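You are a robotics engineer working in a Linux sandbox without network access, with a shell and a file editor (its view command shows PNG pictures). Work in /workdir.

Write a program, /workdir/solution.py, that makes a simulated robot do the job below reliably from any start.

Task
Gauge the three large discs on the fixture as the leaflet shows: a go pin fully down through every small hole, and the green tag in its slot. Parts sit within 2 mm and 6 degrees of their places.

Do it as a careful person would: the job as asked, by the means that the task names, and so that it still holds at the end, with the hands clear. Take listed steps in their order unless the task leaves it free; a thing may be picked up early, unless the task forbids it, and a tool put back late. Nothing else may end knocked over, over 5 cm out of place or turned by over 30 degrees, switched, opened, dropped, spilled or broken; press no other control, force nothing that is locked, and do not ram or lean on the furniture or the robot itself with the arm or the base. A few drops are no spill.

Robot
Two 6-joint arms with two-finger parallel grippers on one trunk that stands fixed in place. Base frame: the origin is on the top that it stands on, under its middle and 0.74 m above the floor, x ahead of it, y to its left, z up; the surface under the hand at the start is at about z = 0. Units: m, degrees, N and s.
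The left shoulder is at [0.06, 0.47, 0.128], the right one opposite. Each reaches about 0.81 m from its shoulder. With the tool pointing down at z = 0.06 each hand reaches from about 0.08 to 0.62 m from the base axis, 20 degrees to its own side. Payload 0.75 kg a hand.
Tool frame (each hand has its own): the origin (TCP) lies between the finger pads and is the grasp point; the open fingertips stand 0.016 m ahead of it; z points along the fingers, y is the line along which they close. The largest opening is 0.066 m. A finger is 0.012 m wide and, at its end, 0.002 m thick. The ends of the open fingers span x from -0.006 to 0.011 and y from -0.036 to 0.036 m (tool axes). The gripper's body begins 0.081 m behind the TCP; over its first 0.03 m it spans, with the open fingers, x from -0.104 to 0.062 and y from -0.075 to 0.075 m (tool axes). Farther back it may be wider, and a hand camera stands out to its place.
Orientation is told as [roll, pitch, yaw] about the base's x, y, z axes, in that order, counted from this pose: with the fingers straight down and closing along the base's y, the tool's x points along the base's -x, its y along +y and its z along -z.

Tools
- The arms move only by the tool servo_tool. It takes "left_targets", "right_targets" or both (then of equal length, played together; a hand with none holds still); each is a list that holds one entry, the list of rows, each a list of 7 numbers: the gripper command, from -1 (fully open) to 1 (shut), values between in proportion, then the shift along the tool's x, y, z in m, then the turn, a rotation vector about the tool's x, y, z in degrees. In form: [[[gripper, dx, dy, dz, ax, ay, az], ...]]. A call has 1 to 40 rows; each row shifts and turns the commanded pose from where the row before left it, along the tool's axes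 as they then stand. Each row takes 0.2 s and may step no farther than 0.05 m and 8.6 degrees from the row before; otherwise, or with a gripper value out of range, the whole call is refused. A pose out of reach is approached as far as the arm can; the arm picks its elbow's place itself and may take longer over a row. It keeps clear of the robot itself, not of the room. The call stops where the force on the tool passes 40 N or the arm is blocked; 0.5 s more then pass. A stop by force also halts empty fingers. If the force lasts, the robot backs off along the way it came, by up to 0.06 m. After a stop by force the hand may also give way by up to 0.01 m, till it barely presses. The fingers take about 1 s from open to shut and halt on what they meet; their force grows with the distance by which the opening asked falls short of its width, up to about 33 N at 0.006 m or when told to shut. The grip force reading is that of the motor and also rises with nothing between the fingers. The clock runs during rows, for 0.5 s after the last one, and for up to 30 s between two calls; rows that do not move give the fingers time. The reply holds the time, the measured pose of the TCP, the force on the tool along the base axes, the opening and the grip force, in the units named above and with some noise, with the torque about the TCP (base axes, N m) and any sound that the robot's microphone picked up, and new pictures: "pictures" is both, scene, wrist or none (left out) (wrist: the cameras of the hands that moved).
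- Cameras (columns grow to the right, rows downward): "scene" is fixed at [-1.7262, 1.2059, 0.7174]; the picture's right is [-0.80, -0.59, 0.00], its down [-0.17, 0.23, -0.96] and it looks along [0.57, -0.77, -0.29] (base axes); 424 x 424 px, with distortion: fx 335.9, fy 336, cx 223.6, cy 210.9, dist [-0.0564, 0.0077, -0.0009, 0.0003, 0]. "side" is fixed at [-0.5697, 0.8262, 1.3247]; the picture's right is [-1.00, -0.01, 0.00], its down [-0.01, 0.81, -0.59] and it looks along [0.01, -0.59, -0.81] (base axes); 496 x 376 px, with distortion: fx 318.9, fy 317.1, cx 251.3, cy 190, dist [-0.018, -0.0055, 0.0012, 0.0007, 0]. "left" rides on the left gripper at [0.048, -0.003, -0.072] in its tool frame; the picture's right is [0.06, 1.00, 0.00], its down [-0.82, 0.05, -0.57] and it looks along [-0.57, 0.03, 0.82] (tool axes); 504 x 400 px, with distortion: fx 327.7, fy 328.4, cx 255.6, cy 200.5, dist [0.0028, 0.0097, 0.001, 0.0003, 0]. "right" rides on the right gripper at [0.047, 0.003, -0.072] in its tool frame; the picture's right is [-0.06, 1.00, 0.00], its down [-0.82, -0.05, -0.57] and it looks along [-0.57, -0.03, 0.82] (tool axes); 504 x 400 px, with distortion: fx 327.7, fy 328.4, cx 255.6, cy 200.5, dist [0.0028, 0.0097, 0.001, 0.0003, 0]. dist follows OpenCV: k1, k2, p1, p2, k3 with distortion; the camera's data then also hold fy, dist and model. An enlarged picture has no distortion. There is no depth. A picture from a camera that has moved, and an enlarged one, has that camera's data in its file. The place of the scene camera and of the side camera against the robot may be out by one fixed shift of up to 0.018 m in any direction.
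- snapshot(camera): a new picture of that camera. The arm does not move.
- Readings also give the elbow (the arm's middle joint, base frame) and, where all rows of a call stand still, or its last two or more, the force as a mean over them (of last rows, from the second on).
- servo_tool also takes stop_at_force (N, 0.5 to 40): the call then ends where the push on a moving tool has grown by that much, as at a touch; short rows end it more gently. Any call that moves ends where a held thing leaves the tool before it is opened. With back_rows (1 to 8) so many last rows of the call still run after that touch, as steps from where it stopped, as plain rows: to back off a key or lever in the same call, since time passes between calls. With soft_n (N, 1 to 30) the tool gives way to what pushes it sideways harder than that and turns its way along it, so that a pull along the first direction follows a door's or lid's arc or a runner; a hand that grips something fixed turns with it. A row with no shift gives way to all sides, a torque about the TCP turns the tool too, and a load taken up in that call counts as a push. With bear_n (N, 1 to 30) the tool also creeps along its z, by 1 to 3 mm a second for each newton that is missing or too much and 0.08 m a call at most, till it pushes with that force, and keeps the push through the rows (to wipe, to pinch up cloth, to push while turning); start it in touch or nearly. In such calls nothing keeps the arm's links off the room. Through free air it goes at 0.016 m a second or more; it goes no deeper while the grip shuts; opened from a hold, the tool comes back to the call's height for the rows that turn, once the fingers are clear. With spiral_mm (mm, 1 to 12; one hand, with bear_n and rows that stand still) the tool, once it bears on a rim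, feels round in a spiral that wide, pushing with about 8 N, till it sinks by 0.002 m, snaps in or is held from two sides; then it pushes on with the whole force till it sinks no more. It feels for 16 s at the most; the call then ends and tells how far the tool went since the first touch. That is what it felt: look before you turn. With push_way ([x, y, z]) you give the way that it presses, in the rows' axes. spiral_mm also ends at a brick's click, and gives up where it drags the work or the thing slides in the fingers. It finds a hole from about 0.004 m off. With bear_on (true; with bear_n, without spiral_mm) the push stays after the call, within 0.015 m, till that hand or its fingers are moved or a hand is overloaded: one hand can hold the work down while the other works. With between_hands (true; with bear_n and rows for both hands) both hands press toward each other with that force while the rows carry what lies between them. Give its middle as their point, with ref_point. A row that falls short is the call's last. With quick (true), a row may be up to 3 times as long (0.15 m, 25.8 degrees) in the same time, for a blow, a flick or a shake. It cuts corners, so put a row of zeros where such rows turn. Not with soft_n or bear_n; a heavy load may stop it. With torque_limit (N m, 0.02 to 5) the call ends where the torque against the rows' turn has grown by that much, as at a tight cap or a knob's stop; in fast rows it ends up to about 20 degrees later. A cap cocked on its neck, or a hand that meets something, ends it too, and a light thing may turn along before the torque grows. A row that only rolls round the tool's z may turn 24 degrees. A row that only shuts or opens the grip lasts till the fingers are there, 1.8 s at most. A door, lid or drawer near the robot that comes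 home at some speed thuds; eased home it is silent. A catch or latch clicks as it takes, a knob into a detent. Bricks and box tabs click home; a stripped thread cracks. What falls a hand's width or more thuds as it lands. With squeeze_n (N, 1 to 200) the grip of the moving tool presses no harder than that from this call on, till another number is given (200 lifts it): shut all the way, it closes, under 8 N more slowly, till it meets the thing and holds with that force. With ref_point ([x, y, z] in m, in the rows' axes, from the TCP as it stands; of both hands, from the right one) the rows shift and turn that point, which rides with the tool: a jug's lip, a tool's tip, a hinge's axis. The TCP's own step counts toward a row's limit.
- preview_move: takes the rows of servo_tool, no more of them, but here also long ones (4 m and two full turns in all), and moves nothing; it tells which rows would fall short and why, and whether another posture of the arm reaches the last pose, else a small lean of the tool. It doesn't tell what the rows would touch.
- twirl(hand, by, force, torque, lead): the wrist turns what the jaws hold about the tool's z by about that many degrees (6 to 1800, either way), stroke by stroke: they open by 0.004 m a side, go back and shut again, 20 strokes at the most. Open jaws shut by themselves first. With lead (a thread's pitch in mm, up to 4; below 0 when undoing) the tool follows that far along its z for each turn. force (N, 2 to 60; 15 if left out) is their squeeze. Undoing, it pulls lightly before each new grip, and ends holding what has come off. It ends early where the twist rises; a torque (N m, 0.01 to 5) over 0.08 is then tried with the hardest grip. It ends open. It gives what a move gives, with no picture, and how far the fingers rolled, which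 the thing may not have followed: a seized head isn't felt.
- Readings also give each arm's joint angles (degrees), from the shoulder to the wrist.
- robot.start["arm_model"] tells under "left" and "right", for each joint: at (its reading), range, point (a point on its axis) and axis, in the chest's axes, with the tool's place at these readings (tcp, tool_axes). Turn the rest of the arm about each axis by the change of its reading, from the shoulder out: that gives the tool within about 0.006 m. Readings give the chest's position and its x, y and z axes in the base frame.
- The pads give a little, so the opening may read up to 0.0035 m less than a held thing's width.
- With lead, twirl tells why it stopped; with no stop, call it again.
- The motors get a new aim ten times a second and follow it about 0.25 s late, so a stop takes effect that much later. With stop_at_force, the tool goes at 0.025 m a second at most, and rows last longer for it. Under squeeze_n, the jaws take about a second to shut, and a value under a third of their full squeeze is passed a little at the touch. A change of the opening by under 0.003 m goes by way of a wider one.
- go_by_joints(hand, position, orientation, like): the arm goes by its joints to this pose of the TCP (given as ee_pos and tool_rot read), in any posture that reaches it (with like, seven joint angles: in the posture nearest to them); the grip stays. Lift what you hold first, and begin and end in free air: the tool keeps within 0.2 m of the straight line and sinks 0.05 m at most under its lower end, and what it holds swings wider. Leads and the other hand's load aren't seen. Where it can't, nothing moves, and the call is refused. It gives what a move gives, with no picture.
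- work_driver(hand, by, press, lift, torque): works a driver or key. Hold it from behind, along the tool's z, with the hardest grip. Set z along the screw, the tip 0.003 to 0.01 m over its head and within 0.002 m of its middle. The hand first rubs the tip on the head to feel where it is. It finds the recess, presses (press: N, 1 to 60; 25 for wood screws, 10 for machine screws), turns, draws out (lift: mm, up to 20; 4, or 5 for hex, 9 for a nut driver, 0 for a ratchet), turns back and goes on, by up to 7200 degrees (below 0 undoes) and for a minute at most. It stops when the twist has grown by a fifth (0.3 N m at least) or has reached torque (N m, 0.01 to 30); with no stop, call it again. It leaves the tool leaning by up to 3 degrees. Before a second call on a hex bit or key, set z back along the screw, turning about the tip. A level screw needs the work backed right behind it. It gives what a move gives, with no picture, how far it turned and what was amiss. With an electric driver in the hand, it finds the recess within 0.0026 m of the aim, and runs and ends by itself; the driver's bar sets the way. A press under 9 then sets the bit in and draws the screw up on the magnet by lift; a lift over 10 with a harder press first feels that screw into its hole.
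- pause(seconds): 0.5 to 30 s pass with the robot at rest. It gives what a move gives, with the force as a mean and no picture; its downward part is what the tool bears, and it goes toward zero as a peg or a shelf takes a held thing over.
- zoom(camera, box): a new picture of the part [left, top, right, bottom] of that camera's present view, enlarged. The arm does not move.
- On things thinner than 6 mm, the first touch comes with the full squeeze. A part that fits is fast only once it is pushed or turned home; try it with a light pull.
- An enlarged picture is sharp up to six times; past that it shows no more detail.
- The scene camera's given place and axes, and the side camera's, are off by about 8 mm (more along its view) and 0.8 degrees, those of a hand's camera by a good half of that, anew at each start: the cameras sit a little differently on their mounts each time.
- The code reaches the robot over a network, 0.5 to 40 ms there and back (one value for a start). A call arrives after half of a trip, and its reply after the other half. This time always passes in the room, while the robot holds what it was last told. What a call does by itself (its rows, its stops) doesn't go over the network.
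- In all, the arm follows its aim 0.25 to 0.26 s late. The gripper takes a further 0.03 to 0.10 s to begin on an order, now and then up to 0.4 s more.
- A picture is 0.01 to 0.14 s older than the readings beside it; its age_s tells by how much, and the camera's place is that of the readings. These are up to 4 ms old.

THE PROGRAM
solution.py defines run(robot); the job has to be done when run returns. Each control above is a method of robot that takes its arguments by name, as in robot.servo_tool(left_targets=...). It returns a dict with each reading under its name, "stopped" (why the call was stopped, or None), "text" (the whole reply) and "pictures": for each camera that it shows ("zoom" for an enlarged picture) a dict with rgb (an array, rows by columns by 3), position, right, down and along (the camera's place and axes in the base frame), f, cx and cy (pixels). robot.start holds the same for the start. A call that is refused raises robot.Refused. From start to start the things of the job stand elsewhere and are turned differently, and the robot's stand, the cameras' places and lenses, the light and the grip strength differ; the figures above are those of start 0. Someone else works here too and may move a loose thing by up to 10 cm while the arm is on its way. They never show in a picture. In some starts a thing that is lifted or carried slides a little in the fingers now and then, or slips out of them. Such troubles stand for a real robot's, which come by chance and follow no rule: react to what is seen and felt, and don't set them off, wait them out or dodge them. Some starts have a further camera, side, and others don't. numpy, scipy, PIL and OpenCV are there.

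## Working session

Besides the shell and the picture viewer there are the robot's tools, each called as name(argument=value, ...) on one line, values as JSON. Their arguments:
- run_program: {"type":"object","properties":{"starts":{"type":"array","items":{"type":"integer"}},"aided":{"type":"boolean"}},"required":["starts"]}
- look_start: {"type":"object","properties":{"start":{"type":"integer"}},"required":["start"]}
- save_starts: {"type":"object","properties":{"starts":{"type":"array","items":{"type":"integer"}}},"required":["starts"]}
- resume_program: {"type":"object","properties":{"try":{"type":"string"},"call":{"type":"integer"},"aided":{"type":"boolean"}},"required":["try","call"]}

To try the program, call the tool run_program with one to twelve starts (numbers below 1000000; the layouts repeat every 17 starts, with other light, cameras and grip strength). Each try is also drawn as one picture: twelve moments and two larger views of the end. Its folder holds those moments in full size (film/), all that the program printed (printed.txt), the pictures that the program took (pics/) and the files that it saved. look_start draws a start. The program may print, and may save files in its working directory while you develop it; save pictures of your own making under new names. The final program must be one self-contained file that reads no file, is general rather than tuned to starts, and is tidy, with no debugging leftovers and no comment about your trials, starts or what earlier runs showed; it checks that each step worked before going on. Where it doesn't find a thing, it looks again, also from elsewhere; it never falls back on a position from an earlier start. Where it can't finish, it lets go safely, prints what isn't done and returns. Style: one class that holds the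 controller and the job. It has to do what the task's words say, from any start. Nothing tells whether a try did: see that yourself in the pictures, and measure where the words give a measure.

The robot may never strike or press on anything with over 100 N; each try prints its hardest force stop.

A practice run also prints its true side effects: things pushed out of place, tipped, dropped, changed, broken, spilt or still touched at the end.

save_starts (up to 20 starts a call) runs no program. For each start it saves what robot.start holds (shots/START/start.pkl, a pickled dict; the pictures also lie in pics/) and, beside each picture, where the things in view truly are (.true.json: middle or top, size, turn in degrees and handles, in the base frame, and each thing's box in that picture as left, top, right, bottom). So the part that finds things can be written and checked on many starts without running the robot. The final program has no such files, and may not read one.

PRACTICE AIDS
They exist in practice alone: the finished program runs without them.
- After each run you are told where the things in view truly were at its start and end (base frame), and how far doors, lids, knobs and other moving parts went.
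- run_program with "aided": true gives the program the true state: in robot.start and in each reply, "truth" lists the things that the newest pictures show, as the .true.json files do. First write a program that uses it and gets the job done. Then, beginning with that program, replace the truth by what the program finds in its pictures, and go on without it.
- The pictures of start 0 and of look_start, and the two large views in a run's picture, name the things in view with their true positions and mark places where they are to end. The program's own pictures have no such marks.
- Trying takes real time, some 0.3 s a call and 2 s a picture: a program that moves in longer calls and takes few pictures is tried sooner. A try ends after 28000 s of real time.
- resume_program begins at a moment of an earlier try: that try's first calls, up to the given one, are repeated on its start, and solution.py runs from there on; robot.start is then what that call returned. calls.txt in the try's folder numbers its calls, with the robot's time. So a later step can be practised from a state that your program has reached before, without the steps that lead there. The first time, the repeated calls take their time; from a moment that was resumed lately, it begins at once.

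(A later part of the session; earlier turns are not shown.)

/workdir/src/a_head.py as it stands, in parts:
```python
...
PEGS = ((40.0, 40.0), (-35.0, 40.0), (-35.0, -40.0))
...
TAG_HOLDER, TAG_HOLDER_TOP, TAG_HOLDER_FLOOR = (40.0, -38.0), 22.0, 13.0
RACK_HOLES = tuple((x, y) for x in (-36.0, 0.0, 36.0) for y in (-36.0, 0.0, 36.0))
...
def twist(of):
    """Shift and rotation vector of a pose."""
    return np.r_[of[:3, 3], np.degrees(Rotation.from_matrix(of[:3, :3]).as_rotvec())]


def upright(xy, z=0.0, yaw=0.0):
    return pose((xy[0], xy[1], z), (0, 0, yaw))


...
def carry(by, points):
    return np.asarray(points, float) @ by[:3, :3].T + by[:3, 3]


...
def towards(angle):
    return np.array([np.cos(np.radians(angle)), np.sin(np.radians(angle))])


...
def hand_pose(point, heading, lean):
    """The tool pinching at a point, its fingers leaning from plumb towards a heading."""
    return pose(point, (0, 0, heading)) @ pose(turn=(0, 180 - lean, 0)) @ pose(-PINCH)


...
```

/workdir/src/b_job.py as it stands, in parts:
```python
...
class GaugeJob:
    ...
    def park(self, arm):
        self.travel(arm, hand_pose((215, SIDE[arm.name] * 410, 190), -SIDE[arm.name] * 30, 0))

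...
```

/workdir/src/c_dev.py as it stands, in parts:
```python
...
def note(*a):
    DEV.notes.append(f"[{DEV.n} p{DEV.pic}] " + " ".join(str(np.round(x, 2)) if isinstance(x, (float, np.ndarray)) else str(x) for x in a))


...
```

```bash
cd /workdir && cat src/c_dev.py src/e1.py src/e2.py mk.sh mkresume.py show.py
```

```text
# ======== development wrapper (not part of the final program)
import copy, os, pickle, sys, traceback
np.set_printoptions(suppress=True, linewidth=220, precision=2)
DEV = SimpleNamespace(log=[], notes=[], n=0, job=None, looks=[], fits=[], pic=0)


def note(*a):
    DEV.notes.append(f"[{DEV.n} p{DEV.pic}] " + " ".join(str(np.round(x, 2)) if isinstance(x, (float, np.ndarray)) else str(x) for x in a))


class Recorder:
    def __init__(s, robot):
        s.robot, s.start, s.Refused = robot, robot.start, robot.Refused
        DEV.log.append({k: v for k, v in robot.start.items() if k != "pictures"})

    def __getattr__(s, name):
        def call(**k):
            r = getattr(s.robot, name)(**k)
            DEV.n += 1
            d = dict(r); d["call"] = (name, k); d["pictures"] = {}
            for c, p in (r.get("pictures") or {}).items():
                DEV.pic += 1
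                p["id"] = DEV.pic
                d["pictures"][c] = {a: b for a, b in p.items() if a != "rgb"}
            f = sys._getframe(1); st = []
            while f and f.f_code.co_name != "run":
                st.append(f.f_code.co_name); f = f.f_back
            d["stack"] = st[::-1]
            if DEV.job: d["aims"] = {a.name: a.aim for a in DEV.job.arms}
            DEV.log.append(d)
            if r.get("stopped"): note("STOPPED", st[::-1], r["stopped"])
            for line in r.get("text", "").splitlines():
                if "sound" in line or "heard" in line: note("SOUND", line)
            return r
        return call


_make_view, _fit_shape = make_view, fit_shape


def make_view(p):
    v = _make_view(p); v.id = p.get("id"); return v


def fit_shape(views, shape, *a, **k):
    r = _fit_shape(views, shape, *a, **k); r.views, r.shape = views, shape; DEV.last = r; return r


def keep(tag, fit):
    e = np.vstack(fit.shape[0]); e = e[unhidden(e[:, :3], inv(fit.pose)[:3, 3], fit.shape[1])]
    for v in fit.views:
        DEV.fits.append((v.id, tag, visible_edges(v, e, fit.pose)[1].astype(np.float32)))


def spy(name):
    def deco(after):
        old = getattr(GaugeJob, name, None)
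        if old:
            def spied(self, *a, **k):
                return after(self, lambda: old(self, *a, **k), *a, **k)
            setattr(GaugeJob, name, spied)
    return deco


@spy("views")
def _(self, go, arm, *a, **k):
    v = go()
    DEV.looks.append(dict(ids=[x.id for x in v], arm=arm.name, call=DEV.n, free=[cv2.imencode(".png", x.free)[1] for x in v],
                          job=copy.deepcopy({k: x for k, x in self.__dict__.items() if k not in ("robot", "reading")}),
                          reading={k: x for k, x in self.reading.items() if k != "pictures"}))
    return v


@spy("learn")
def _(self, go, arm, station, fit, pivot):
    a = twist(inv(fit.pose @ pivot) @ inv(self.camera(arm)) @ self.place_of(station) @ pivot)
    r = go(); keep(station.name, fit)
    note("  see", arm.name, station.name, fit.count, float(fit.share), "innov", a, "sd", np.sqrt(np.diag(fit.covariance))[[0, 2, 4]], "at", self.state[station.states])
    return r


@spy("track")
def _(self, go, arm, station, *a, **k):
    r = go()
    if not r: note("  TRACK FAILED", station.name, DEV.last.count, float(DEV.last.share)); keep("failed", DEV.last)
    return r


@spy("fit_held")
def _(self, go, arm, *a, **k):
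    part = arm.held; a = part.pose; r = go(); keep("held", DEV.last); P = pose(PINCH)
    note("  held", part.kind, r, DEV.last.count, float(DEV.last.share), "moved", twist(inv(P) @ part.pose @ inv(a) @ P), "foot", part.pose[:3, 3], "axis", part.pose[:3, 2] * 57.3, "w", self.width(arm))
    return r


@spy("fit_disc")
def _(self, go, arm, part, *a, **k):
    r = go(); note("  disc", r, twist(part.pose)); keep("part", DEV.last); return r


@spy("settle")
def _(self, go, arm, goal, within, point=PINCH, *a, **k):
    n = DEV.n; e0 = carry(self.tool(arm), point) - carry(goal, point); r = go(); t = self.tool(arm)
    note("  settle", r, DEV.n - n, "from", e0, "to", carry(t, point) - carry(goal, point), twist(t @ inv(goal))[3:], "trim", arm.trim)
    return r


@spy("set_fingers")
def _(self, go, arm, opening, *a, **k):
    r = go(); note("  fingers", opening, self.width(arm), self.reading[arm.name + "_gripper_force"]); return r


@spy("shift")
def _(self, go, arm, *ways, **k):
    a = self.tool(arm); r = go(); b = self.tool(arm); p = arm.held.pose[:3, 3] if arm.held else PINCH
    note("    shift", np.array(ways[-1], float), "went", carry(b, p) - carry(a, p), twist(b @ inv(a))[3:], "F", self.reading[arm.name + "_force"]); return r


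@spy("lower")
def _(self, go, arm, seat, *a, **k):
    r = go(); note("  LOWERED", r, twist(self.offset(arm, seat)) if arm.held else None); return r


@spy("plan_grip")
def _(self, go, arm, part, seat, *a, **k):
    g = go()
    if g is not None:
        t = self.place_of(part.home) @ part.pose @ g
        note("PLAN", part.kind, "lean", float(180 - tilt(g)), "heading", float(bearing(t[:, 1]) - 90), "q", inverse(arm, t), "strain", float(strain(arm, t)))
    return g


def run(robot):
    DEV.job = job = GaugeJob(Recorder(robot))
    try:
        experiment(job)
    except Exception:
        note(traceback.format_exc()); print(traceback.format_exc()[-600:])
    finally:
        open("notes.txt", "w").write("\n".join(DEV.notes) + "\n")
        pickle.dump(dict(log=DEV.log, looks=DEV.looks, fits=DEV.fits), open("log.pkl", "wb"))
        print("calls", DEV.n, "pictures", DEV.pic, "time", job.reading["time"])


def experiment(self):
    self.get_ready()
    left, right = self.arms
    F = lambda: self.place_of(self.fixture)
    pins = sorted(self.parts[3:12], key=lambda p: norm(carry(self.place_of(self.rack), p.pose[:3, 3]) - right.shoulder))
    def put(arm, part, seat, depth, within):
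        note("=====", part.kind)
        self.pick(arm, part, seat)
        seat = self.best_turn(arm, part.kind, part.pose, seat)[1]
        self.travel(arm, raised(F() @ seat @ inv(part.pose), depth + 22))
        for attempt in range(4):
            if self.width(arm) < GRIPS[part.kind].width - 4: note("LOST"); arm.held = part.home = None; self.set_fingers(arm, OPEN); return
            self.hover(arm, seat, depth + 4, within)
            h = self.lower(arm, seat)
            views = self.views(arm, carry(F() @ seat, (0, 0, depth))); self.track(arm, self.fixture, views)
            note("  AT", twist(self.offset(arm, seat)))
            if h < depth - 5: break
            self.shift(arm, (0, 0, 25))
        self.set_fingers(arm, {"disc": 56, "pin": 20, "tag": 16}[part.kind])
        part.home, part.pose, arm.held = self.fixture, seat, None
        self.shift(arm, (0, 0, 40), pace=10)
        views = self.views(arm, carry(F() @ seat, (0, 0, depth))); self.track(arm, self.fixture, views)
        if part.kind == "disc": self.fit_disc(arm, part, views)
    for k, xy in enumerate(NESTS):
        put(left, self.parts[k], upright(xy, NEST_TOP), 8.4, (0.7, 1.5, 0.6))
        self.park(left)
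        for hole in hole_places(xy):
            put(right, pins.pop(0), upright(hole, NEST_TOP + DISC_HEIGHT - 18), 18, (0.6, 1.5, 0.8))
        self.park(right)
    put(left, self.parts[12], upright(SLOT, SLOT_FLOOR), 16, (0.6, 1.5, 0.6))
    self.park(left)


def experiment(self):
    left, right = self.arms
    seat = upright(hole_places(NESTS[0])[1], 19.0); r = self.robot
    at = lambda: self.offset(right, seat)[:3, 3]
    def series(tag, n, f):
        P = []
        for k in range(n): f(k); P.append(at())
        note(tag); [note("  ", np.array(P)[:, j].round(1)) for j in range(3)]
    def lift(by, up=6.5):
        q = inverse(right, right.aim); t = read_pose(self.reading, "right")[:2, 3]
        levers = np.array([norm(t - right.shoulder[:2]), norm(t - 1000 * np.array(self.reading["right_elbow"][:2]))])
        q[1:3] -= (self.reading["right_force"][2] + up) * levers / 4200
        a = forward(right, q); self.drive(right, [a] + [raised(a, z) for z in np.linspace(0, by, 3)[1:]])
    series("lift", 5, lambda k: lift(4) if k == 0 else self.shift(right, (0, 0, 5), rest=0))
    self.shift(right, (0, 0, 15), (0, 0, -15), pace=10)
    def p(k): self.reading = r.pause(seconds=0.5)
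    series("pause", 14, p)
    series("still", 20, lambda k: self.drive(right, [right.aim]))
    for gain in (0, 0.4, 0.4, 0.8, 0.8):
        lift(30); self.shift(right, (0, 0, 35), (0, 0, -8), pace=10)
        series(f"descend {gain}", 10, lambda k: self.shift(right, (*(-gain * at()[:2]), -3 if at()[2] > 24 else 0), rest=0))
    series("hold", 20, lambda k: self.shift(right, (*(-0.4 * at()[:2]), 0), rest=0))
    for i, (x, y, hd, ln) in enumerate([(181, 344, -2, 0), (181, 344, -45, 0), (181, 344, -45, 10), (181, 344, -45, 20), (181, 344, -90, 0), (181, 344, -130, 0), (181, 344, -130, 15), (81, 338, -81, 0), (81, 338, -81, -10), (81, 338, -81, 10), (81, 338, -129, 0), (81, 338, -170, 0), (81, 338, -30, 0), (81, 338, -30, -10)]):
        g = hand_pose((x, y, 100), hd, ln); s = twist(inv(left.aim) @ g); d = g[2, :3] * -0.01
        note(x, y, hd, ln, inverse(left, raised(g, -70)), r.preview_move(left_targets=[[[-1, *(s[:3] / 1000).tolist(), *s[3:].tolist()]] + [[-1, *d.tolist(), 0, 0, 0]] * 8])["text"][:260])
#!/bin/sh
cat src/a_head.py src/b_job.py src/c_dev.py src/$1.py > solution.py && python3 -m py_compile solution.py
"""mkresume.py RUN CALL EXPERIMENT: solution.py that goes on from that call with the job's state of then"""
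import sys, pickle, base64, subprocess
run,n,e=sys.argv[1],int(sys.argv[2]),sys.argv[3]
D=pickle.load(open(f'runs/{run}/log.pkl','rb'))
look=[l for l in D['looks'] if l['call']<=n][-1]; J=look['job']; print('state of call',look['call'])
for a in J['arms']: a.aim=D['log'][n]['aims'][a.name]
subprocess.run(['./mk.sh',e],check=True)
open('solution.py','a').write(f"\n\nimport base64\n_e = experiment\ndef experiment(self):\n    self.__dict__.update(pickle.loads(base64.b64decode({base64.b64encode(pickle.dumps(J))!r})))\n    _e(self)\n")
"""show.py RUN cols scale id id ... : pictures of a run with the fitted edges (negative id: bare)"""
import sys, glob, pickle, cv2, numpy as np
from types import SimpleNamespace
from mont import mont
def folder(run): return sorted(glob.glob(f'runs/{run}') or glob.glob(f'runs/{run}*'))[0]
def files(d): return [None]+sorted((f for f in glob.glob(d+'/pics/*.png') if '/000_' not in f),key=lambda f:int(f.split('/')[-1].split('_')[0]))
if __name__=='__main__':
    d=folder(sys.argv[1]); F=files(d); D=pickle.load(open(d+'/log.pkl','rb')); k=float(sys.argv[3]); ims=[]; names=[]
    for a in sys.argv[4:]:
        for i in (range(int(a.split(':')[0]),int(a.split(':')[1])+1) if ':' in a else [int(a)]):
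            im=cv2.resize(cv2.imread(F[abs(i)]),None,fx=k,fy=k,interpolation=cv2.INTER_CUBIC)
            for j,tag,U in D['fits']:
                if j==i:
                    for u in U: cv2.circle(im,(int(round(((u[0]+.5)*k-.5)*16)),int(round(((u[1]+.5)*k-.5)*16))),12,{'held':(255,0,255),'part':(0,255,255),'failed':(255,255,0)}.get(tag,(0,0,255)),-1,cv2.LINE_AA,4)
            ims.append(im); names.append(str(abs(i)))
    cv2.imwrite('my/a.png',mont(ims,int(sys.argv[2]),(int(504*k),int(400*k)),names))
```

resume_program(try="008_start2", call=112, aided=true)

```text
start 2: the program ran to its end; ended at 229 s after 134 calls; force stops 0; side effects: hg pin5 is still touched; picture: runs/009_start2/film.png
truly, at the start (base frame, m): gauged tag middle [0.338, 0.274, 0.041], turned -80.0 degrees; large flange disc middle [0.25, 0.338, 0.027], turned -28.0 degrees; large flange disc middle [0.264, 0.259, 0.027], turned 35.0 degrees; large flange disc middle [0.324, 0.351, 0.027], turned -72.0 degrees; gauge fixture middle [0.308, -0.01, 0.02], turned -90.0 degrees; leaflet middle [0.564, 0.083, 0.133], turned -92.0 degrees; pin rack middle [0.206, -0.269, 0.009], turned -98.0 degrees; disc stand middle [0.292, 0.305, 0.016], turned -80.0 degrees
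truly, at the end (base frame, m): gauged tag middle [0.335, 0.277, 0.041], turned -78.0 degrees; large flange disc middle [0.246, 0.338, 0.027], turned -26.0 degrees; go pin middle [0.3, 0.114, 0.044], turned -129.0 degrees; large flange disc middle [0.263, 0.26, 0.027], turned 37.0 degrees; go pin middle [0.321, 0.095, 0.129], turned -35.0 degrees; large flange disc middle [0.308, 0.1, 0.035], turned -119.0 degrees; gauge fixture middle [0.308, -0.01, 0.02], turned -90.0 degrees; disc stand middle [0.288, 0.306, 0.016], turned -78.0 degrees; leaflet middle [0.564, 0.083, 0.133], turned -92.0 degrees; gearbox cover middle [0.283, 0.635, 0.008], turned -86.0 degrees; pin rack middle [0.202, -0.276, 0.009], turned -99.0 degrees; ring gear middle [0.278, 0.78, 0.009], turned -84.0 degrees; ring gear middle [0.378, 0.78, 0.009], turned -98.0 degrees
calls 134 pictures 0 time 228.3
```

```bash
cd /workdir && grep -v "shift" runs/009_start2/notes.txt | cut -c1-330
```

```text
[5 p0] lift
[5 p0]    [-1.3 -1.4 -1.4 -1.3 -1.4]
[5 p0]    [-0.8 -0.9 -0.8 -0.8 -0.6]
[5 p0]    [23.7 26.3 32.1 35.5 40. ]
[20 p0] pause
[20 p0]    [-0.4 -0.4 -0.4 -0.5 -0.5 -0.5 -0.4 -0.4 -0.4 -0.4 -0.4 -0.4 -0.4 -0.4]
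[20 p0]    [1.4 1.3 1.3 1.3 1.3 1.2 1.3 1.3 1.3 1.3 1.4 1.4 1.5 1.5]
[20 p0]    [34.1 34.2 34.3 34.3 34.4 34.5 34.4 34.6 34.8 35.2 35.4 35.6 35.7 35.9]
[40 p0] still
[40 p0]    [-0.4 -0.4 -0.4 -0.4 -0.4 -0.4 -0.4 -0.4 -0.4 -0.4 -0.4 -0.4 -0.2 -0.2 -0.2 -0.2 -0.2 -0.2 -0.2 -0.2]
[40 p0]    [1.5 1.5 1.5 1.6 1.7 1.7 1.7 1.7 1.7 1.7 1.7 1.7 1.8 1.8 1.9 1.9 1.9 1.9 1.9 1.9]
[40 p0]    [36.  36.1 36.2 36.3 36.4 36.4 36.5 36.6 36.6 36.7 36.8 36.9 36.9 36.9 37.  37.1 37.1 37.2 37.3 37.3]
[52 p0] descend 0
[52 p0]    [2.  1.8 1.5 1.7 1.9 1.4 1.7 1.2 1.7 1.4]
[52 p0]    [6.  5.1 4.9 5.2 6.1 5.4 6.1 5.5 6.6 6.1]
[52 p0]    [66.9 61.  58.8 58.6 55.5 52.  51.1 46.4 47.1 43.1]
[64 p0] descend 0.4
[64 p0]    [ 1.5  0.  -0.5 -0.8  0.1  0.2  0.7  1.2  0.8  0.4]
[64 p0]    [ 6.5  3.7  3.   1.3  0.1 -0.3  0.2  1.1  0.4 -0.5]
[64 p0]    [74.8 71.3 68.9 66.  62.5 61.6 60.3 59.6 55.7 51.5]
[76 p0] descend 0.4
[76 p0]    [ 0.9  0.4  0.3 -0.   0.   0.3  0.2  0.4  0.  -0.5]
[76 p0]    [ 1.1  0.6  0.3  0.3  0.5  0.6  0.6  0.7 -0.3 -0.8]
[76 p0]    [84.7 81.7 78.7 76.2 74.6 73.6 71.  69.2 64.8 61.3]
[88 p0] descend 0.8
[88 p0]    [ 0.6  0.1  0.8  0.8  0.6  0.5 -0.  -1.  -1.3 -0.9]
[88 p0]    [ 0.5 -0.8 -0.2 -0.3 -0.3  0.6 -0.7  0.5 -0.2  0.8]
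[88 p0]    [94.1 90.9 90.5 87.8 85.3 84.7 78.9 78.7 74.5 75.2]
[100 p0] descend 0.8
[100 p0]    [ 0.6 -0.   0.4  0.6  0.5  0.2  0.1 -0.  -0.2  0.3]
[100 p0]    [ 1.7 -0.6 -0.3 -0.1  0.2 -0.8 -0.6 -0.4 -0.6  0.5]
[100 p0]    [104.7 102.1 101.7  99.9  97.3  93.   90.9  89.4  87.   86.7]
[120 p0] hold
[120 p0]    [ 0.1  0.1  0.   0.  -1.8 -1.8 -1.8 -0.6 -0.6 -0.6  0.8  0.7  0.7  0.7  0.3  0.2 -0.1 -0.2 -0.3 -0.4]
[120 p0]    [ 0.4  0.4  0.4  0.4  1.1  1.   1.   0.5  0.5  0.5 -0.3 -0.3 -0.4 -0.4 -1.  -1.1 -1.  -0.9 -0.9 -0.8]
[120 p0]    [86.7 86.6 86.6 86.6 86.2 86.2 86.2 86.3 86.4 86.4 86.5 86.5 86.5 86.5 85.  85.  84.8 84.7 84.8 85. ]
[121 p0] 181 344 -2 0 [ 45.59 -21.52 151.12  -0.    50.4   43.59] every row is in reach
[122 p0] 181 344 -45 0 [ 46.14 -21.37 151.    -0.    50.36   1.14] every row is in reach
[123 p0] 181 344 -45 10 [ 46.44 -29.6  157.26  -0.37  42.35   1.69] every row is in reach
[124 p0] 181 344 -45 20 [ 46.91 -37.95 163.67  -1.16  34.29   2.75] left hand would fall short: row 9 (row 9: the arm would meet the robot's body; short by 0.007 m and 0.0 degrees; no clear posture reaches the last pose from here; it does with the tool turned by [1.0, 14.0, -4.0] degrees about the base axes)
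[125 p0] 181 344 -90 0 [ 46.72 -21.52 151.12   0.    50.4  -43.28] every row is in reach
[126 p0] 181 344 -130 0 [ 46.97 -21.86 151.38   0.    50.48 -83.03] every row is in reach
[127 p0] 181 344 -130 15 [  29.37  -20.25  151.75   18.62   52.82 -112.5 ] every row is in reach
[128 p0] 81 338 -81 0 [ 80.96 -31.48 157.7    0.    53.79  -0.04] every row is in reach
[129 p0] 81 338 -81 -10 [ 80.97 -21.81 152.24  -0.01  59.58  -0.03] every row is in reach
[130 p0] 81 338 -81 10 [ 80.95 -41.94 163.27   0.01  48.67  -0.06] left hand would fall short: row 8, 9 (row 8: the arm would meet the robot's body; short by 0.012 m and 0.0 degrees; no clear posture reaches the last pose from here; it does with the tool turned by [9.0, 12.0, -2.0] degrees about the base axes)
[131 p0] 81 338 -129 0 [ 81.75 -31.71 157.82   0.    53.89 -47.25] left hand would fall short: row 3, 4, 5, 6, 7, 8, 9 (row 3: the arm would meet the robot's body; short by 0.008 m and 0.0 degrees; no clear posture reaches the last pose from here; it does with the tool turned by [30.0, 3.0, 0.0] degrees about the base axes)
[132 p0] 81 338 -170 0 [ 82.03 -32.15 158.07   0.    54.08 -87.97] left hand would fall short: row 2, 3, 4, 5, 6, 7, 8, 9 (row 2: the arm would meet the robot's body; short by 0.006 m and 0.0 degrees; no clear posture reaches the last pose from here)
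[133 p0] 81 338 -30 0 [ 80.14 -31.73 157.84  -0.    53.9   50.14] left hand would fall short: row 5, 6, 7, 8, 9 (row 5: the arm would meet the robot's body; short by 0.012 m and 0.0 degrees; no clear posture reaches the last pose from here; it does with the tool turned by [29.0, 8.0, 0.0] degrees about the base axes)
[134 p0] 81 338 -30 -10 [ 70.23 -24.48 154.17   7.58  58.2   35.79] left hand would fall short: row 5, 6, 7, 8, 9 (row 5: the arm would meet the robot's body; short by 0.008 m and 0.0 degrees; no clear posture reaches the last pose from here; it does with the tool turned by [29.0, 8.0, -3.0] degrees about the base axes)
```

```bash
cd /workdir && cat > src/e3.py <<'EOF'


def experiment(self):
    import re
    left, right = self.arms; r = self.robot; out = {}
    self.park(left); self.park(right)
    arm = right
    for z in (30, 41):
      for lean in (-20, -10, 0, 10, 20, 30, 40):
        line = []
        for askew in (0, 20, 40, 60, 80, 100, 120, 140, -40, -80, -120):
            if z == 30 and (lean > 20 or askew < 0): continue
            rad = 65
            at = lambda d, h: hand_pose((*(arm.shoulder[:2] + d * towards(rad)), h), rad + askew, lean)
            ds = np.arange(260, 75, -5); P = [arm.aim, at(260, 190)] + [at(d, z) for d in ds]
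            rows = [np.r_[-1, twist(inv(a) @ b) * (.001, .001, .001, 1, 1, 1)].tolist() for a, b in zip(P, P[1:])]
            try: t = r.preview_move(right_targets=[rows])["text"]
            except r.Refused as e: t = "row 0 " + str(e)
            m = re.search(r"row (\d+)", t); k = int(m.group(1)) if m else len(rows) + 1
            out[z, lean, askew] = t
            line.append(f"{askew}:{265 - 5 * (k - 2)}{'b' if 'body' in t[:400] else 'o'}")
        if line: note(z, lean, " ".join(line))
    pickle.dump(out, open("prev.pkl", "wb"))
EOF
./mk.sh e3; python3 - <<'EOF'
import pickle, numpy as np
exec(open('/workdir/src/a_head.py').read())
L=pickle.load(open('/workdir/my/layouts.pkl','rb'))
print(type(L), L[0] if not isinstance(L,dict) else list(L.items())[0])
EOF
```

```text
<class 'dict'> (0, {'gauge fixture': (208.0, -60.0, 0.0), 'disc stand': (168.0, 253.0, -12.0), 'pin rack': (227.0, -348.0, -34.0), 'leaflet': (463.0, -185.0, -2.0)})
```

run_program(starts=[4], aided=true)

```text
start 4: the program ran to its end; ended at 8 s after 119 calls; force stops 0; side effects: none; picture: runs/010_start4/film.png
truly, at the start (base frame, m): gauged tag middle [0.251, 0.26, 0.041], turned -94.0 degrees; large flange disc middle [0.181, 0.344, 0.027], turned -42.0 degrees; large flange disc middle [0.176, 0.264, 0.027], turned 21.0 degrees; large flange disc middle [0.256, 0.338, 0.027], turned -86.0 degrees; go pin middle [0.192, -0.294, 0.03], turned -125.0 degrees; leaflet middle [0.495, 0.11, 0.133], turned -97.0 degrees; gauge fixture middle [0.308, 0.04, 0.02], turned -90.0 degrees; pin rack middle [0.183, -0.244, 0.009], turned -125.0 degrees; disc stand middle [0.213, 0.301, 0.016], turned -94.0 degrees
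truly, at the end (base frame, m): gauged tag middle [0.251, 0.26, 0.041], turned -94.0 degrees; large flange disc middle [0.181, 0.344, 0.027], turned -42.0 degrees; go pin middle [0.154, -0.223, 0.03], turned -125.0 degrees; go pin middle [0.133, -0.253, 0.03], turned -125.0 degrees; large flange disc middle [0.176, 0.264, 0.027], turned 21.0 degrees; go pin middle [0.204, -0.214, 0.03], turned -125.0 degrees; go pin middle [0.183, -0.244, 0.03], turned -125.0 degrees; go pin middle [0.163, -0.273, 0.03], turned -125.0 degrees; large flange disc middle [0.256, 0.338, 0.027], turned -86.0 degrees; go pin middle [0.213, -0.264, 0.03], turned -125.0 degrees; go pin middle [0.192, -0.294, 0.03], turned -125.0 degrees; disc stand middle [0.213, 0.301, 0.016], turned -94.0 degrees; pin rack middle [0.183, -0.244, 0.009], turned -125.0 degrees; gearbox cover middle [0.283, 0.685, 0.008], turned -86.0 degrees; thumb nut middle [0.378, 0.655, 0.008], turned -90.0 degrees; thumb nut middle [0.378, 0.72, 0.008], turned -90.0 degrees
calls 119 pictures 0 time 5.9
```

```bash
cd /workdir && cat runs/010_start4/notes.txt | cut -c1-200; python3 - <<'EOF'
import pickle, numpy as np
exec(open('/workdir/src/a_head.py').read())
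L=pickle.load(open('/workdir/my/layouts.pkl','rb'))
for k,l in L.items():
    S=upright(l['disc stand'][:2],0,l['disc stand'][2]); R=upright(l['pin rack'][:2],0,l['pin rack'][2])
    d=[norm(carry(S,(*p,0))[:2]-(60,470)) for p in PEGS+(TAG_HOLDER,)]; p=sorted(norm(carry(R,(*p,0))[:2]-(60,-470)) for p in RACK_HOLES)
    print(k,l['gauge fixture'],l['disc stand'],l['pin rack'],np.round(d).astype(int),np.round(p).astype(int)[[0,1,2,3,8]], l['leaflet'])
EOF
```

```text
[10 p0] 30 -20 0:115b 20:120b 40:140b 60:150b 80:160b 100:165b 120:175b 140:185b
[18 p0] 30 -10 0:120b 20:130b 40:145b 60:155b 80:165b 100:165b 120:175b 140:175b
[26 p0] 30 0 0:130b 20:140b 40:155b 60:165b 80:170b 100:165b 120:170b 140:165b
[34 p0] 30 10 0:140b 20:150b 40:160b 60:175b 80:175b 100:165b 120:165b 140:160b
[42 p0] 30 20 0:165b 20:160b 40:170b 60:180b 80:175b 100:165b 120:160b 140:150b
[53 p0] 41 -20 0:115b 20:115b 40:135b 60:145b 80:155b 100:165b 120:175b 140:180b -40:145b -80:160b -120:180b
[64 p0] 41 -10 0:115b 20:120b 40:140b 60:150b 80:160b 100:160b 120:170b 140:170b -40:150b -80:160b -120:170b
[75 p0] 41 0 0:125b 20:135b 40:145b 60:155b 80:165b 100:160b 120:165b 140:160b -40:155b -80:160b -120:160b
[86 p0] 41 10 0:130b 20:145b 40:160b 60:165b 80:170b 100:160b 120:160b 140:155b -40:165b -80:160b -120:155b
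[97 p0] 41 20 0:145b 20:155b 40:165b 60:175b 80:170b 100:160b 120:160b 140:150b -40:175b -80:165b -120:150b
[108 p0] 41 30 0:180b 20:180b 40:175b 60:185b 80:175b 100:160b 120:155b 140:140b -40:185b -80:165b -120:145b
[119 p0] 41 40 0:210b 20:210b 40:185b 60:190b 80:175b 100:160b 120:150b 140:140b -40:190b -80:165b -120:140b
0 (208.0, -60.0, 0.0) (168.0, 253.0, -12.0) (227.0, -348.0, -34.0) [243 189 257 297] [162 173 191 198 254] (463.0, -185.0, -2.0)
1 (258.0, -10.0, 0.0) (262.0, 278.0, 14.0) (295.0, -276.0, 22.0) [272 226 298 332] [261 271 285 296 351] (513.0, -1.0, -5.0)
2 (308.0, -10.0, 0.0) (292.0, 305.0, 10.0) (206.0, -269.0, -8.0) [290 232 293 340] [200 217 234 239 297] (564.0, 83.0, -2.0)
3 (258.0, -10.0, 0.0) (216.0, 274.0, 6.0) (326.0, -316.0, -9.0) [245 198 270 304] [257 280 286 306 358] (489.0, 81.0, 10.0)
4 (308.0, 40.0, 0.0) (213.0, 301.0, -4.0) (183.0, -244.0, -35.0) [236 175 236 283] [220 222 229 256 299] (495.0, 110.0, -7.0)
5 (308.0, -10.0, 0.0) (249.0, 292.0, 7.0) (332.0, -298.0, -9.0) [261 206 273 314] [271 296 299 322 373] (566.0, 0.0, -9.0)
6 (158.0, -10.0, 0.0) (57.0, 279.0, 18.0) (120.0, -280.0, -11.0) [142 171 241 220] [163 164 172 198 241] (347.0, 72.0, -2.0)
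7 (258.0, 40.0, 0.0) (307.0, 364.0, -24.0) (262.0, -229.0, -13.0) [312 238 237 311] [267 283 300 303 363] (531.0, 92.0, -4.0)
8 (308.0, 40.0, 0.0) (321.0, 357.0, 17.0) (240.0, -276.0, -29.0) [294 232 289 340] [223 230 242 258 309] (607.0, -6.0, -7.0)
9 (258.0, -10.0, 0.0) (277.0, 308.0, -14.0) (243.0, -323.0, 22.0) [297 224 259 323] [191 201 215 227 281] (489.0, 99.0, -3.0)
10 (158.0, 40.0, 0.0) (203.0, 325.0, 15.0) (91.0, -257.0, -16.0) [196 152 227 257] [177 180 189 213 258] (447.0, -54.0, 10.0)
11 (158.0, -10.0, 0.0) (178.0, 322.0, -2.0) (62.0, -271.0, -1.0) [193 136 204 244] [163 167 167 199 238] (404.0, 73.0, -1.0)Traceback (most recent call last):
  File "<stdin>", line 5, in <module>
KeyError: 'disc stand'
```

```bash
cd /workdir && for s in 0 2 16; do echo "== $s"; grep -E "shift|LOWERED|=====| AT" runs/008_start$s/notes.txt | sed -E 's/ +/ /g' | cut -c1-130 | head -64; done
```

```text
== 0
[13 p6] ===== disc
[26 p12] shift [ 0. 0. 25.] went [-3.81 5.79 18.02] [1.32 0.92 0.02] F [1.0, -0.1, -7.6]
[27 p12] shift [ 0. 0. 50.] went [ 1.24 -0.15 48.9 ] [ 0.29 -0.25 0.57] F [0.5, -1.0, -7.4]
[36 p18] shift [ 0. 0. -9.] went [-0.6 0.48 -7.73] [ 0.19 0.08 -0.24] F [1.3, -1.7, 3.3]
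[37 p18] shift [ 0. 0. -6.72] went [-0.04 -0.77 -2.84] [-0.28 -0.14 -0.02] F [0.9, 0.0, 12.2]
[38 p18] shift [ 0. 0. -3.88] went [-0.02 -0.05 -0.13] [-0.2 -0.03 -0.01] F [-0.3, 0.6, 18.5]
[38 p18] LOWERED 0.75 [ 0.01 -0.51 0.75 0.11 -0.35 -0.33]
[40 p20] AT [ 0.29 -0.13 0.69 0.25 -0.3 -0.29]
[42 p20] shift [ 0. 0. 40.] went [-1.66 5.08 23.94] [1.9 0.64 0.21] F [0.5, -1.1, -6.4]
[45 p22] ===== pin
[58 p28] shift [ 0. 0. 25.] went [-3.75 -4.53 18.81] [-0.8 0.56 -0.24] F [1.7, 0.0, -5.5]
[59 p28] shift [ 0. 0. 50.] went [ 0.76 1.49 51.02] [ 0.15 -0.1 0.23] F [1.1, 0.3, -5.1]
[90 p40] shift [ 0. 0. -9.] went [-0.15 -0.76 -3.39] [ 0.2 -0.03 -0.02] F [1.7, 7.8, 10.8]
[91 p40] shift [ 0. 0. -6.39] went [-0.07 1.4 -6.79] [ 0.28 -0.14 0.16] F [1.5, 2.1, 5.7]
[92 p40] shift [ 0. 0. -6.79] went [-0.09 0.29 -6.7 ] [ 0. 0.02 -0.02] F [0.5, 3.3, 4.9]
[93 p40] shift [ 0. 0. -6.7] went [ 0.27 -0.08 -4.59] [ 0.3 -0.05 -0.02] F [0.5, 4.2, 9.3]
[93 p40] LOWERED -0.77 [ 1.01 -0.5 -0.77 -0.57 -0.38 0.34]
[95 p42] AT [ 0.38 -0.63 -0.86 0.19 0.12 -1.91]
[97 p42] shift [ 0. 0. 40.] went [-1.35 -4.58 17.94] [-2.39 0.76 0.31] F [-0.3, -0.2, -4.8]
[99 p44] ===== pin
[113 p50] shift [ 0. 0. 25.] went [-4.25 -4.18 19.98] [-0.77 0.76 0.39] F [0.3, 0.6, -5.7]
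[114 p50] shift [ 0. 0. 50.] went [-0.17 0.03 49.82] [0.07 0.01 0.02] F [0.7, 0.8, -6.5]
[127 p56] shift [ 0. 0. -9.] went [-0.1 -0.38 -4.41] [ 0. -0.08 0.2 ] F [1.1, 1.8, 9.2]
[128 p56] shift [ 0. 0. -7.41] went [-0.66 0.65 -9.12] [0.03 0.02 0.03] F [1.0, 2.4, 4.9]
[129 p56] shift [ 0. 0. -9.] went [-0.06 0.25 -8.81] [0.03 0.02 0.03] F [0.2, 2.8, 8.0]
[129 p56] LOWERED -0.26 [ 0.41 0.11 -0.26 0.13 0.25 -0.36]
[131 p58] AT [ 0.34 -0.74 -0.33 0.02 0.27 1.61]
[133 p58] shift [ 0. 0. 40.] went [-1.65 -5.77 17.96] [-2.19 0.61 0.41] F [1.6, 1.3, -7.2]
[135 p60] ===== pin
[149 p66] shift [ 0. 0. 25.] went [-4.37 -3.81 19.04] [-0.88 0.65 0.14] F [1.7, -0.5, -6.8]
[150 p66] shift [ 0. 0. 50.] went [ 0.47 0.2 49.67] [ 0.09 -0.02 0.33] F [1.5, 0.1, -5.8]
[167 p74] shift [ 0. 0. -9.] went [-0.28 0.53 -8.51] [0.02 0.02 0.04] F [1.0, 2.6, 4.2]
[168 p74] shift [ 0. 0. -9.] went [-0.06 0.73 -8.71] [ 0.3 -0.13 -0.09] F [0.7, 3.6, 4.4]
[169 p74] shift [ 0. 0. -9.] went [ 0.12 0.32 -5.61] [0.02 0.01 0.06] F [0.7, 4.1, 12.3]
[170 p74] shift [ 0. 0. -3.5] went [ 0.07 0.3 -0.09] [ 0.4 -0.07 -0.02] F [0.9, -0.1, 14.9]
[170 p74] LOWERED 0.41 [ 0.72 -1.41 0.41 -0.74 -0.08 0.06]
[172 p76] AT [ 0.34 -1.08 0.33 -0.49 -0.02 0.21]
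[174 p76] shift [ 0. 0. 40.] went [-1.08 -6.28 11.75] [-2.89 0.59 -0.01] F [0.5, 1.2, -6.0]
[177 p78] ===== disc
[188 p84] shift [ 0. 0. 25.] went [-1.08 4.76 19.7 ] [ 0.97 -0.12 0.2 ] F [1.0, -0.2, -6.7]
[189 p84] shift [ 0. 0. 50.] went [ 0.01 0.74 50.45] [ 0.18 -0.09 1.01] F [1.4, -1.0, -6.2]
[199 p90] shift [ 0. 0. -9.] went [ 0.05 -0.01 -8.71] [-0.02 -0.08 -0.05] F [1.2, -2.0, 3.1]
[200 p90] shift [ 0. 0. -7.01] went [ 0.19 -0.83 -2.91] [-0.11 -0.1 -0.01] F [0.8, 1.0, 9.0]
[201 p90] shift [ 0. 0. -4.09] went [-0.01 -0.12 -0.12] [-0.1 0. -0.11] F [0.0, 1.3, 16.7]
[201 p90] LOWERED 0.97 [-0.05 -0.46 0.97 0.12 -0.12 -0.24]
[203 p92] AT [-0.02 0.08 1.08 0.13 -0.09 -0.2 ]
[205 p92] shift [ 0. 0. 40.] went [-1.65 5.2 21.88] [1.87 0.65 0.16] F [-0.2, -2.7, -5.6]
[208 p94] ===== pin
[219 p100] shift [ 0. 0. 25.] went [-2.57 -4.11 19.59] [-0.62 0.23 -0.09] F [1.6, 0.3, -6.2]
[220 p100] shift [ 0. 0. 50.] went [-0.93 -1.39 50.11] [ 0.06 -0.07 0.37] F [0.3, 2.3, -5.1]
[229 p106] shift [ 0. 0. -9.] went [ -0.96 -0.97 -10.22] [-0.4 -0.11 0.41] F [0.4, 1.4, 3.6]
[230 p106] shift [ 0. 0. -9.] went [ 0.57 1.29 -8.3 ] [ 0.2 -0.14 0.04] F [2.0, 4.1, 3.8]
[231 p106] shift [ 0. 0. -7.72] went [ 0.24 0.17 -4.8 ] [ 0.19 -0.13 -0.15] F [0.9, 2.4, 10.4]
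[231 p106] LOWERED -0.07 [ 0.89 -0.29 -0.07 -0.3 0.28 -0.27]
[233 p108] AT [ 0.3 0.31 -0.38 -0.46 0.31 -0.39]
[235 p108] shift [ 0. 0. 40.] went [-1.7 -5.49 18.74] [-2.28 0.71 0.09] F [0.8, 0.7, -6.1]
[237 p110] ===== pin
[251 p116] shift [ 0. 0. 25.] went [-5.63 -2.48 19.25] [-0.42 1.04 0.13] F [1.7, 0.6, -7.3]
[252 p116] shift [ 0. 0. 50.] went [-0.39 0.62 48.93] [0.18 0.07 0.21] F [1.1, 0.4, -5.1]
[281 p128] shift [ 0. 0. -9.] went [-0.16 -0.15 -8.73] [-0.16 0.02 0.09] F [1.2, 1.2, 3.2]
[282 p128] shift [ 0. 0. -9.] went [-0.03 0.38 -8.23] [ 0.03 -0.01 -0.01] F [0.1, 1.5, 3.8]
[283 p128] shift [ 0. 0. -7.98] went [ 0.25 0.39 -4.42] [ 0.2 -0.14 0.07] F [0.4, 1.3, 13.0]
[284 p128] shift [ 0. 0. -3.57] went [ 0.17 0.85 -0.09] [ 0.31 -0.06 0.2 ] F [-1.4, -3.1, 18.4]
[284 p128] LOWERED 0.47 [ 1.67 0.08 0.47 0.01 -0.21 0.38]
== 2
[13 p6] ===== disc
[27 p12] shift [ 0. 0. 25.] went [-6.96 3.17 15.65] [ 0.84 1.62 -0.23] F [0.5, 0.0, -7.8]
[28 p12] shift [ 0. 0. 50.] went [ 0.41 -1.13 48.54] [-0.15 0.07 -0.32] F [0.5, -0.9, -7.6]
[43 p20] shift [ 0. 0. -9.] went [-0.58 -0.65 -8.83] [ 0.01 -0.01 -0.16] F [1.6, -1.2, 3.1]
[44 p20] shift [ 0. 0. -7.02] went [ 0.4 -0.41 -3.41] [-0.14 -0.17 0.03] F [1.6, -0.7, 14.0]
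[45 p20] shift [ 0. 0. -3.61] went [ 0.12 -0.25 -1.69] [-0.33 -0.25 -0.07] F [0.8, -2.5, 16.4]
[45 p20] LOWERED -1.07 [ 0.52 -1.16 -1.07 -0.37 -0.43 0.19]
[47 p22] AT [ 0.5 -0.88 -1.23 -0.36 -0.47 0.18]
[49 p22] shift [ 0. 0. 40.] went [-4.62 5.62 17.65] [ 1.98 1.51 -0.13] F [0.4, -0.5, -6.0]
[52 p24] ===== pin
[65 p30] shift [ 0. 0. 25.] went [-3.91 -3.55 21.35] [-0.8 0.74 -0.13] F [1.1, 0.7, -6.6]
[66 p30] shift [ 0. 0. 50.] went [ 0.14 -2.79 47.4 ] [-0.2 -0.18 -0.05] F [-1.1, 0.9, -5.2]
[81 p38] shift [ 0. 0. -9.] went [ 0.52 0.82 -6.93] [ 0.02 -0.16 0.54] F [1.0, 2.9, 4.4]
[82 p38] shift [ 0. 0. -9.] went [-0.36 0.58 -8.72] [ 0.19 -0.06 -0.06] F [2.1, 5.0, 3.5]
[83 p38] shift [ 0. 0. -9.] went [-0.03 0.58 -7.72] [-0.03 -0.06 0.08] F [0.1, 1.9, 7.9]
[83 p38] LOWERED -0.19 [ 1.32 1.41 -0.19 -0.03 -0.44 0.35]
[85 p40] AT [ 1.29 0.47 -0.22 0.14 -0.35 0.1 ]
[87 p40] shift [ 0. 0. 40.] went [-1.07 -3.36 17.69] [-1.88 0.71 0.11] F [-0.3, -0.7, -4.8]
[89 p42] ===== pin
[101 p48] shift [ 0. 0. 25.] went [-2.69 -4.57 19.91] [-1.12 0.45 0.12] F [0.5, 0.8, -6.4]
[102 p48] shift [ 0. 0. 50.] went [-0.31 0.01 49.66] [-0.01 -0.06 -0.66] F [1.0, 1.4, -5.8]
[113 p54] shift [ 0. 0. -9.] went [-0.24 -0.72 -7.91] [ 0.03 -0.19 0.16] F [1.4, 2.5, 4.0]
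[114 p54] shift [ 0. 0. -9.] went [ 0.28 0.98 -6.23] [ 0.19 -0.07 0.03] F [1.2, 3.4, 4.1]
[115 p54] shift [ 0. 0. -8.13] went [ 0.09 0.21 -8.41] [-0.03 -0.07 -0.01] F [0.0, 0.3, 5.9]
[115 p54] LOWERED 0.1 [ 0.36 -0.4 0.1 0.02 0.33 0.16]
[117 p56] AT [ 0.59 -1.29 -0.22 -0.44 0.07 1.5 ]
[119 p56] shift [ 0. 0. 40.] went [-2.14 -3.76 15.94] [-2.03 1. -0.1 ] F [1.7, 0.3, -6.0]
[121 p58] ===== pin
[135 p64] shift [ 0. 0. 25.] went [-2.91 -5.88 19.01] [-0.98 0.52 -0.3 ] F [0.5, 0.9, -6.4]
[136 p64] shift [ 0. 0. 50.] went [-0.13 -0.4 51.87] [-0.13 -0.17 -0.27] F [0.7, 0.5, -5.9]
[162 p74] shift [ 0. 0. -9.] went [ 0.3 0.17 -4.4 ] [ 0.14 -0.18 -0.02] F [1.5, 3.0, 4.0]
[163 p74] shift [ 0. 0. -7.4] went [ 0.02 0.1 -5.01] [ 0.18 -0.09 0.01] F [1.6, 2.8, 4.6]
[164 p74] shift [ 0. 0. -5.01] went [ 0.52 -0.08 -6.8 ] [-0.05 -0.09 0.07] F [2.6, 4.6, 3.2]
[165 p74] shift [ 0. 0. -6.8] went [ 0.09 0.41 -5.31] [ 0.08 -0.05 0.01] F [0.2, 2.2, 7.2]
[165 p74] LOWERED -0.12 [ 0.89 -0.17 -0.12 -0.02 -0.55 0.01]
[167 p76] AT [ 0.76 0.16 0.58 -0.22 -0.17 -0.44]
[169 p76] shift [ 0. 0. 40.] went [-1.35 -2.98 20.5 ] [-1.72 0.71 0.07] F [-1.4, -2.8, -5.4]
[172 p78] ===== disc
[185 p84] shift [ 0. 0. 25.] went [-6.47 4.23 18.3 ] [ 0.9 1.32 -0.15] F [-0.1, -0.9, -7.3]
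[186 p84] shift [ 0. 0. 50.] went [-0.32 0.47 50.17] [-0.13 -0.05 -0.13] F [-0.3, -1.2, -7.0]
[209 p92] shift [ 0. 0. -9.] went [-0.17 0.26 -6.81] [-0.2 -0.14 -0.05] F [1.6, -2.1, 3.2]
[210 p92] shift [ 0. 0. -9.] went [ 0.3 -0.11 -5.41] [-0.1 -0.13 0.04] F [-4.6, 8.7, 7.6]
[211 p92] shift [ 0. 0. -4.12] went [ 0. 0. -0.1] [-0. -0. -0.] F [-4.1, 7.6, 11.7]
[211 p92] LOWERED 1.02 [ 0.45 -0.07 1.02 -0.31 -0.32 0.09]
[213 p94] AT [ 0.2 0.52 1.08 -0.33 -0.3 0.07]
[215 p94] shift [ 0. 0. 40.] went [-2.98 4.78 12.25] [ 2.03 1.07 -0.22] F [0.3, -0.1, -7.1]
[218 p96] ===== pin
[231 p102] shift [ 0. 0. 25.] went [-4.3 -4.94 19.48] [-0.9 0.51 -0.08] F [0.8, 0.2, -6.3]
[232 p102] shift [ 0. 0. 50.] went [-1.13 -0.52 50.67] [-0.05 -0.11 -0.02] F [1.2, 0.2, -6.6]
[249 p110] shift [ 0. 0. -9.] went [ 0.3 0.82 -5.82] [ 0.2 -0.14 -0.09] F [2.0, 3.6, 10.2]
[250 p110] shift [ 0. 0. -8.82] went [ 0.48 1.04 -8.73] [ 0.2 -0.13 0.02] F [2.2, 3.1, 4.7]
[251 p110] shift [ 0. 0. -8.73] went [-0.35 -0.38 -9.21] [-0.07 0.04 0.14] F [1.3, 1.9, 7.2]
[251 p110] LOWERED -0.45 [ 0.96 -0.85 -0.45 -0.43 -0.32 0.06]
[253 p112] AT [ 0.96 -0.38 -0.45 -0.49 -0.12 -0.23]
[255 p112] shift [ 0. 0. 40.] went [-1.23 -3.32 20.14] [-1.88 0.95 -0.08] F [1.8, 1.3, -6.5]
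[257 p114] ===== pin
[270 p120] shift [ 0. 0. 25.] went [-3.54 -8.18 19.09] [-1. 0.45 -0.2 ] F [-0.8, -0.3, -5.7]
[271 p120] shift [ 0. 0. 50.] went [ 1.37 0.16 50.35] [ 0.03 -0.13 -0.41] F [0.7, -0.1, -6.8]
[308 p132] shift [ 0. 0. -9.] went [ 0.56 0.76 -6.12] [-0.09 -0.08 0.1 ] F [0.4, 1.7, 4.3]
[309 p132] shift [ 0. 0. -9.] went [-0.14 -0.32 -8.84] [ 0.12 -0.12 0.12] F [1.7, 1.7, 3.8]
[310 p132] shift [ 0. 0. -8.96] went [ 0.67 0.37 -7.84] [ 0.03 -0. 0.04] F [2.8, 4.2, 11.2]
[310 p132] LOWERED -0.24 [ 1.3 -1.15 -0.24 -0.27 -0.27 0.28]
[312 p134] AT [ 1.21 -0.87 -0.1 -0.25 -0.08 0.38]
[314 p134] shift [ 0. 0. 40.] went [-3.39 -3.72 19.19] [-1.84 1.06 -0.05] F [0.6, 1.9, -6.2]
== 16
[13 p6] ===== disc
```

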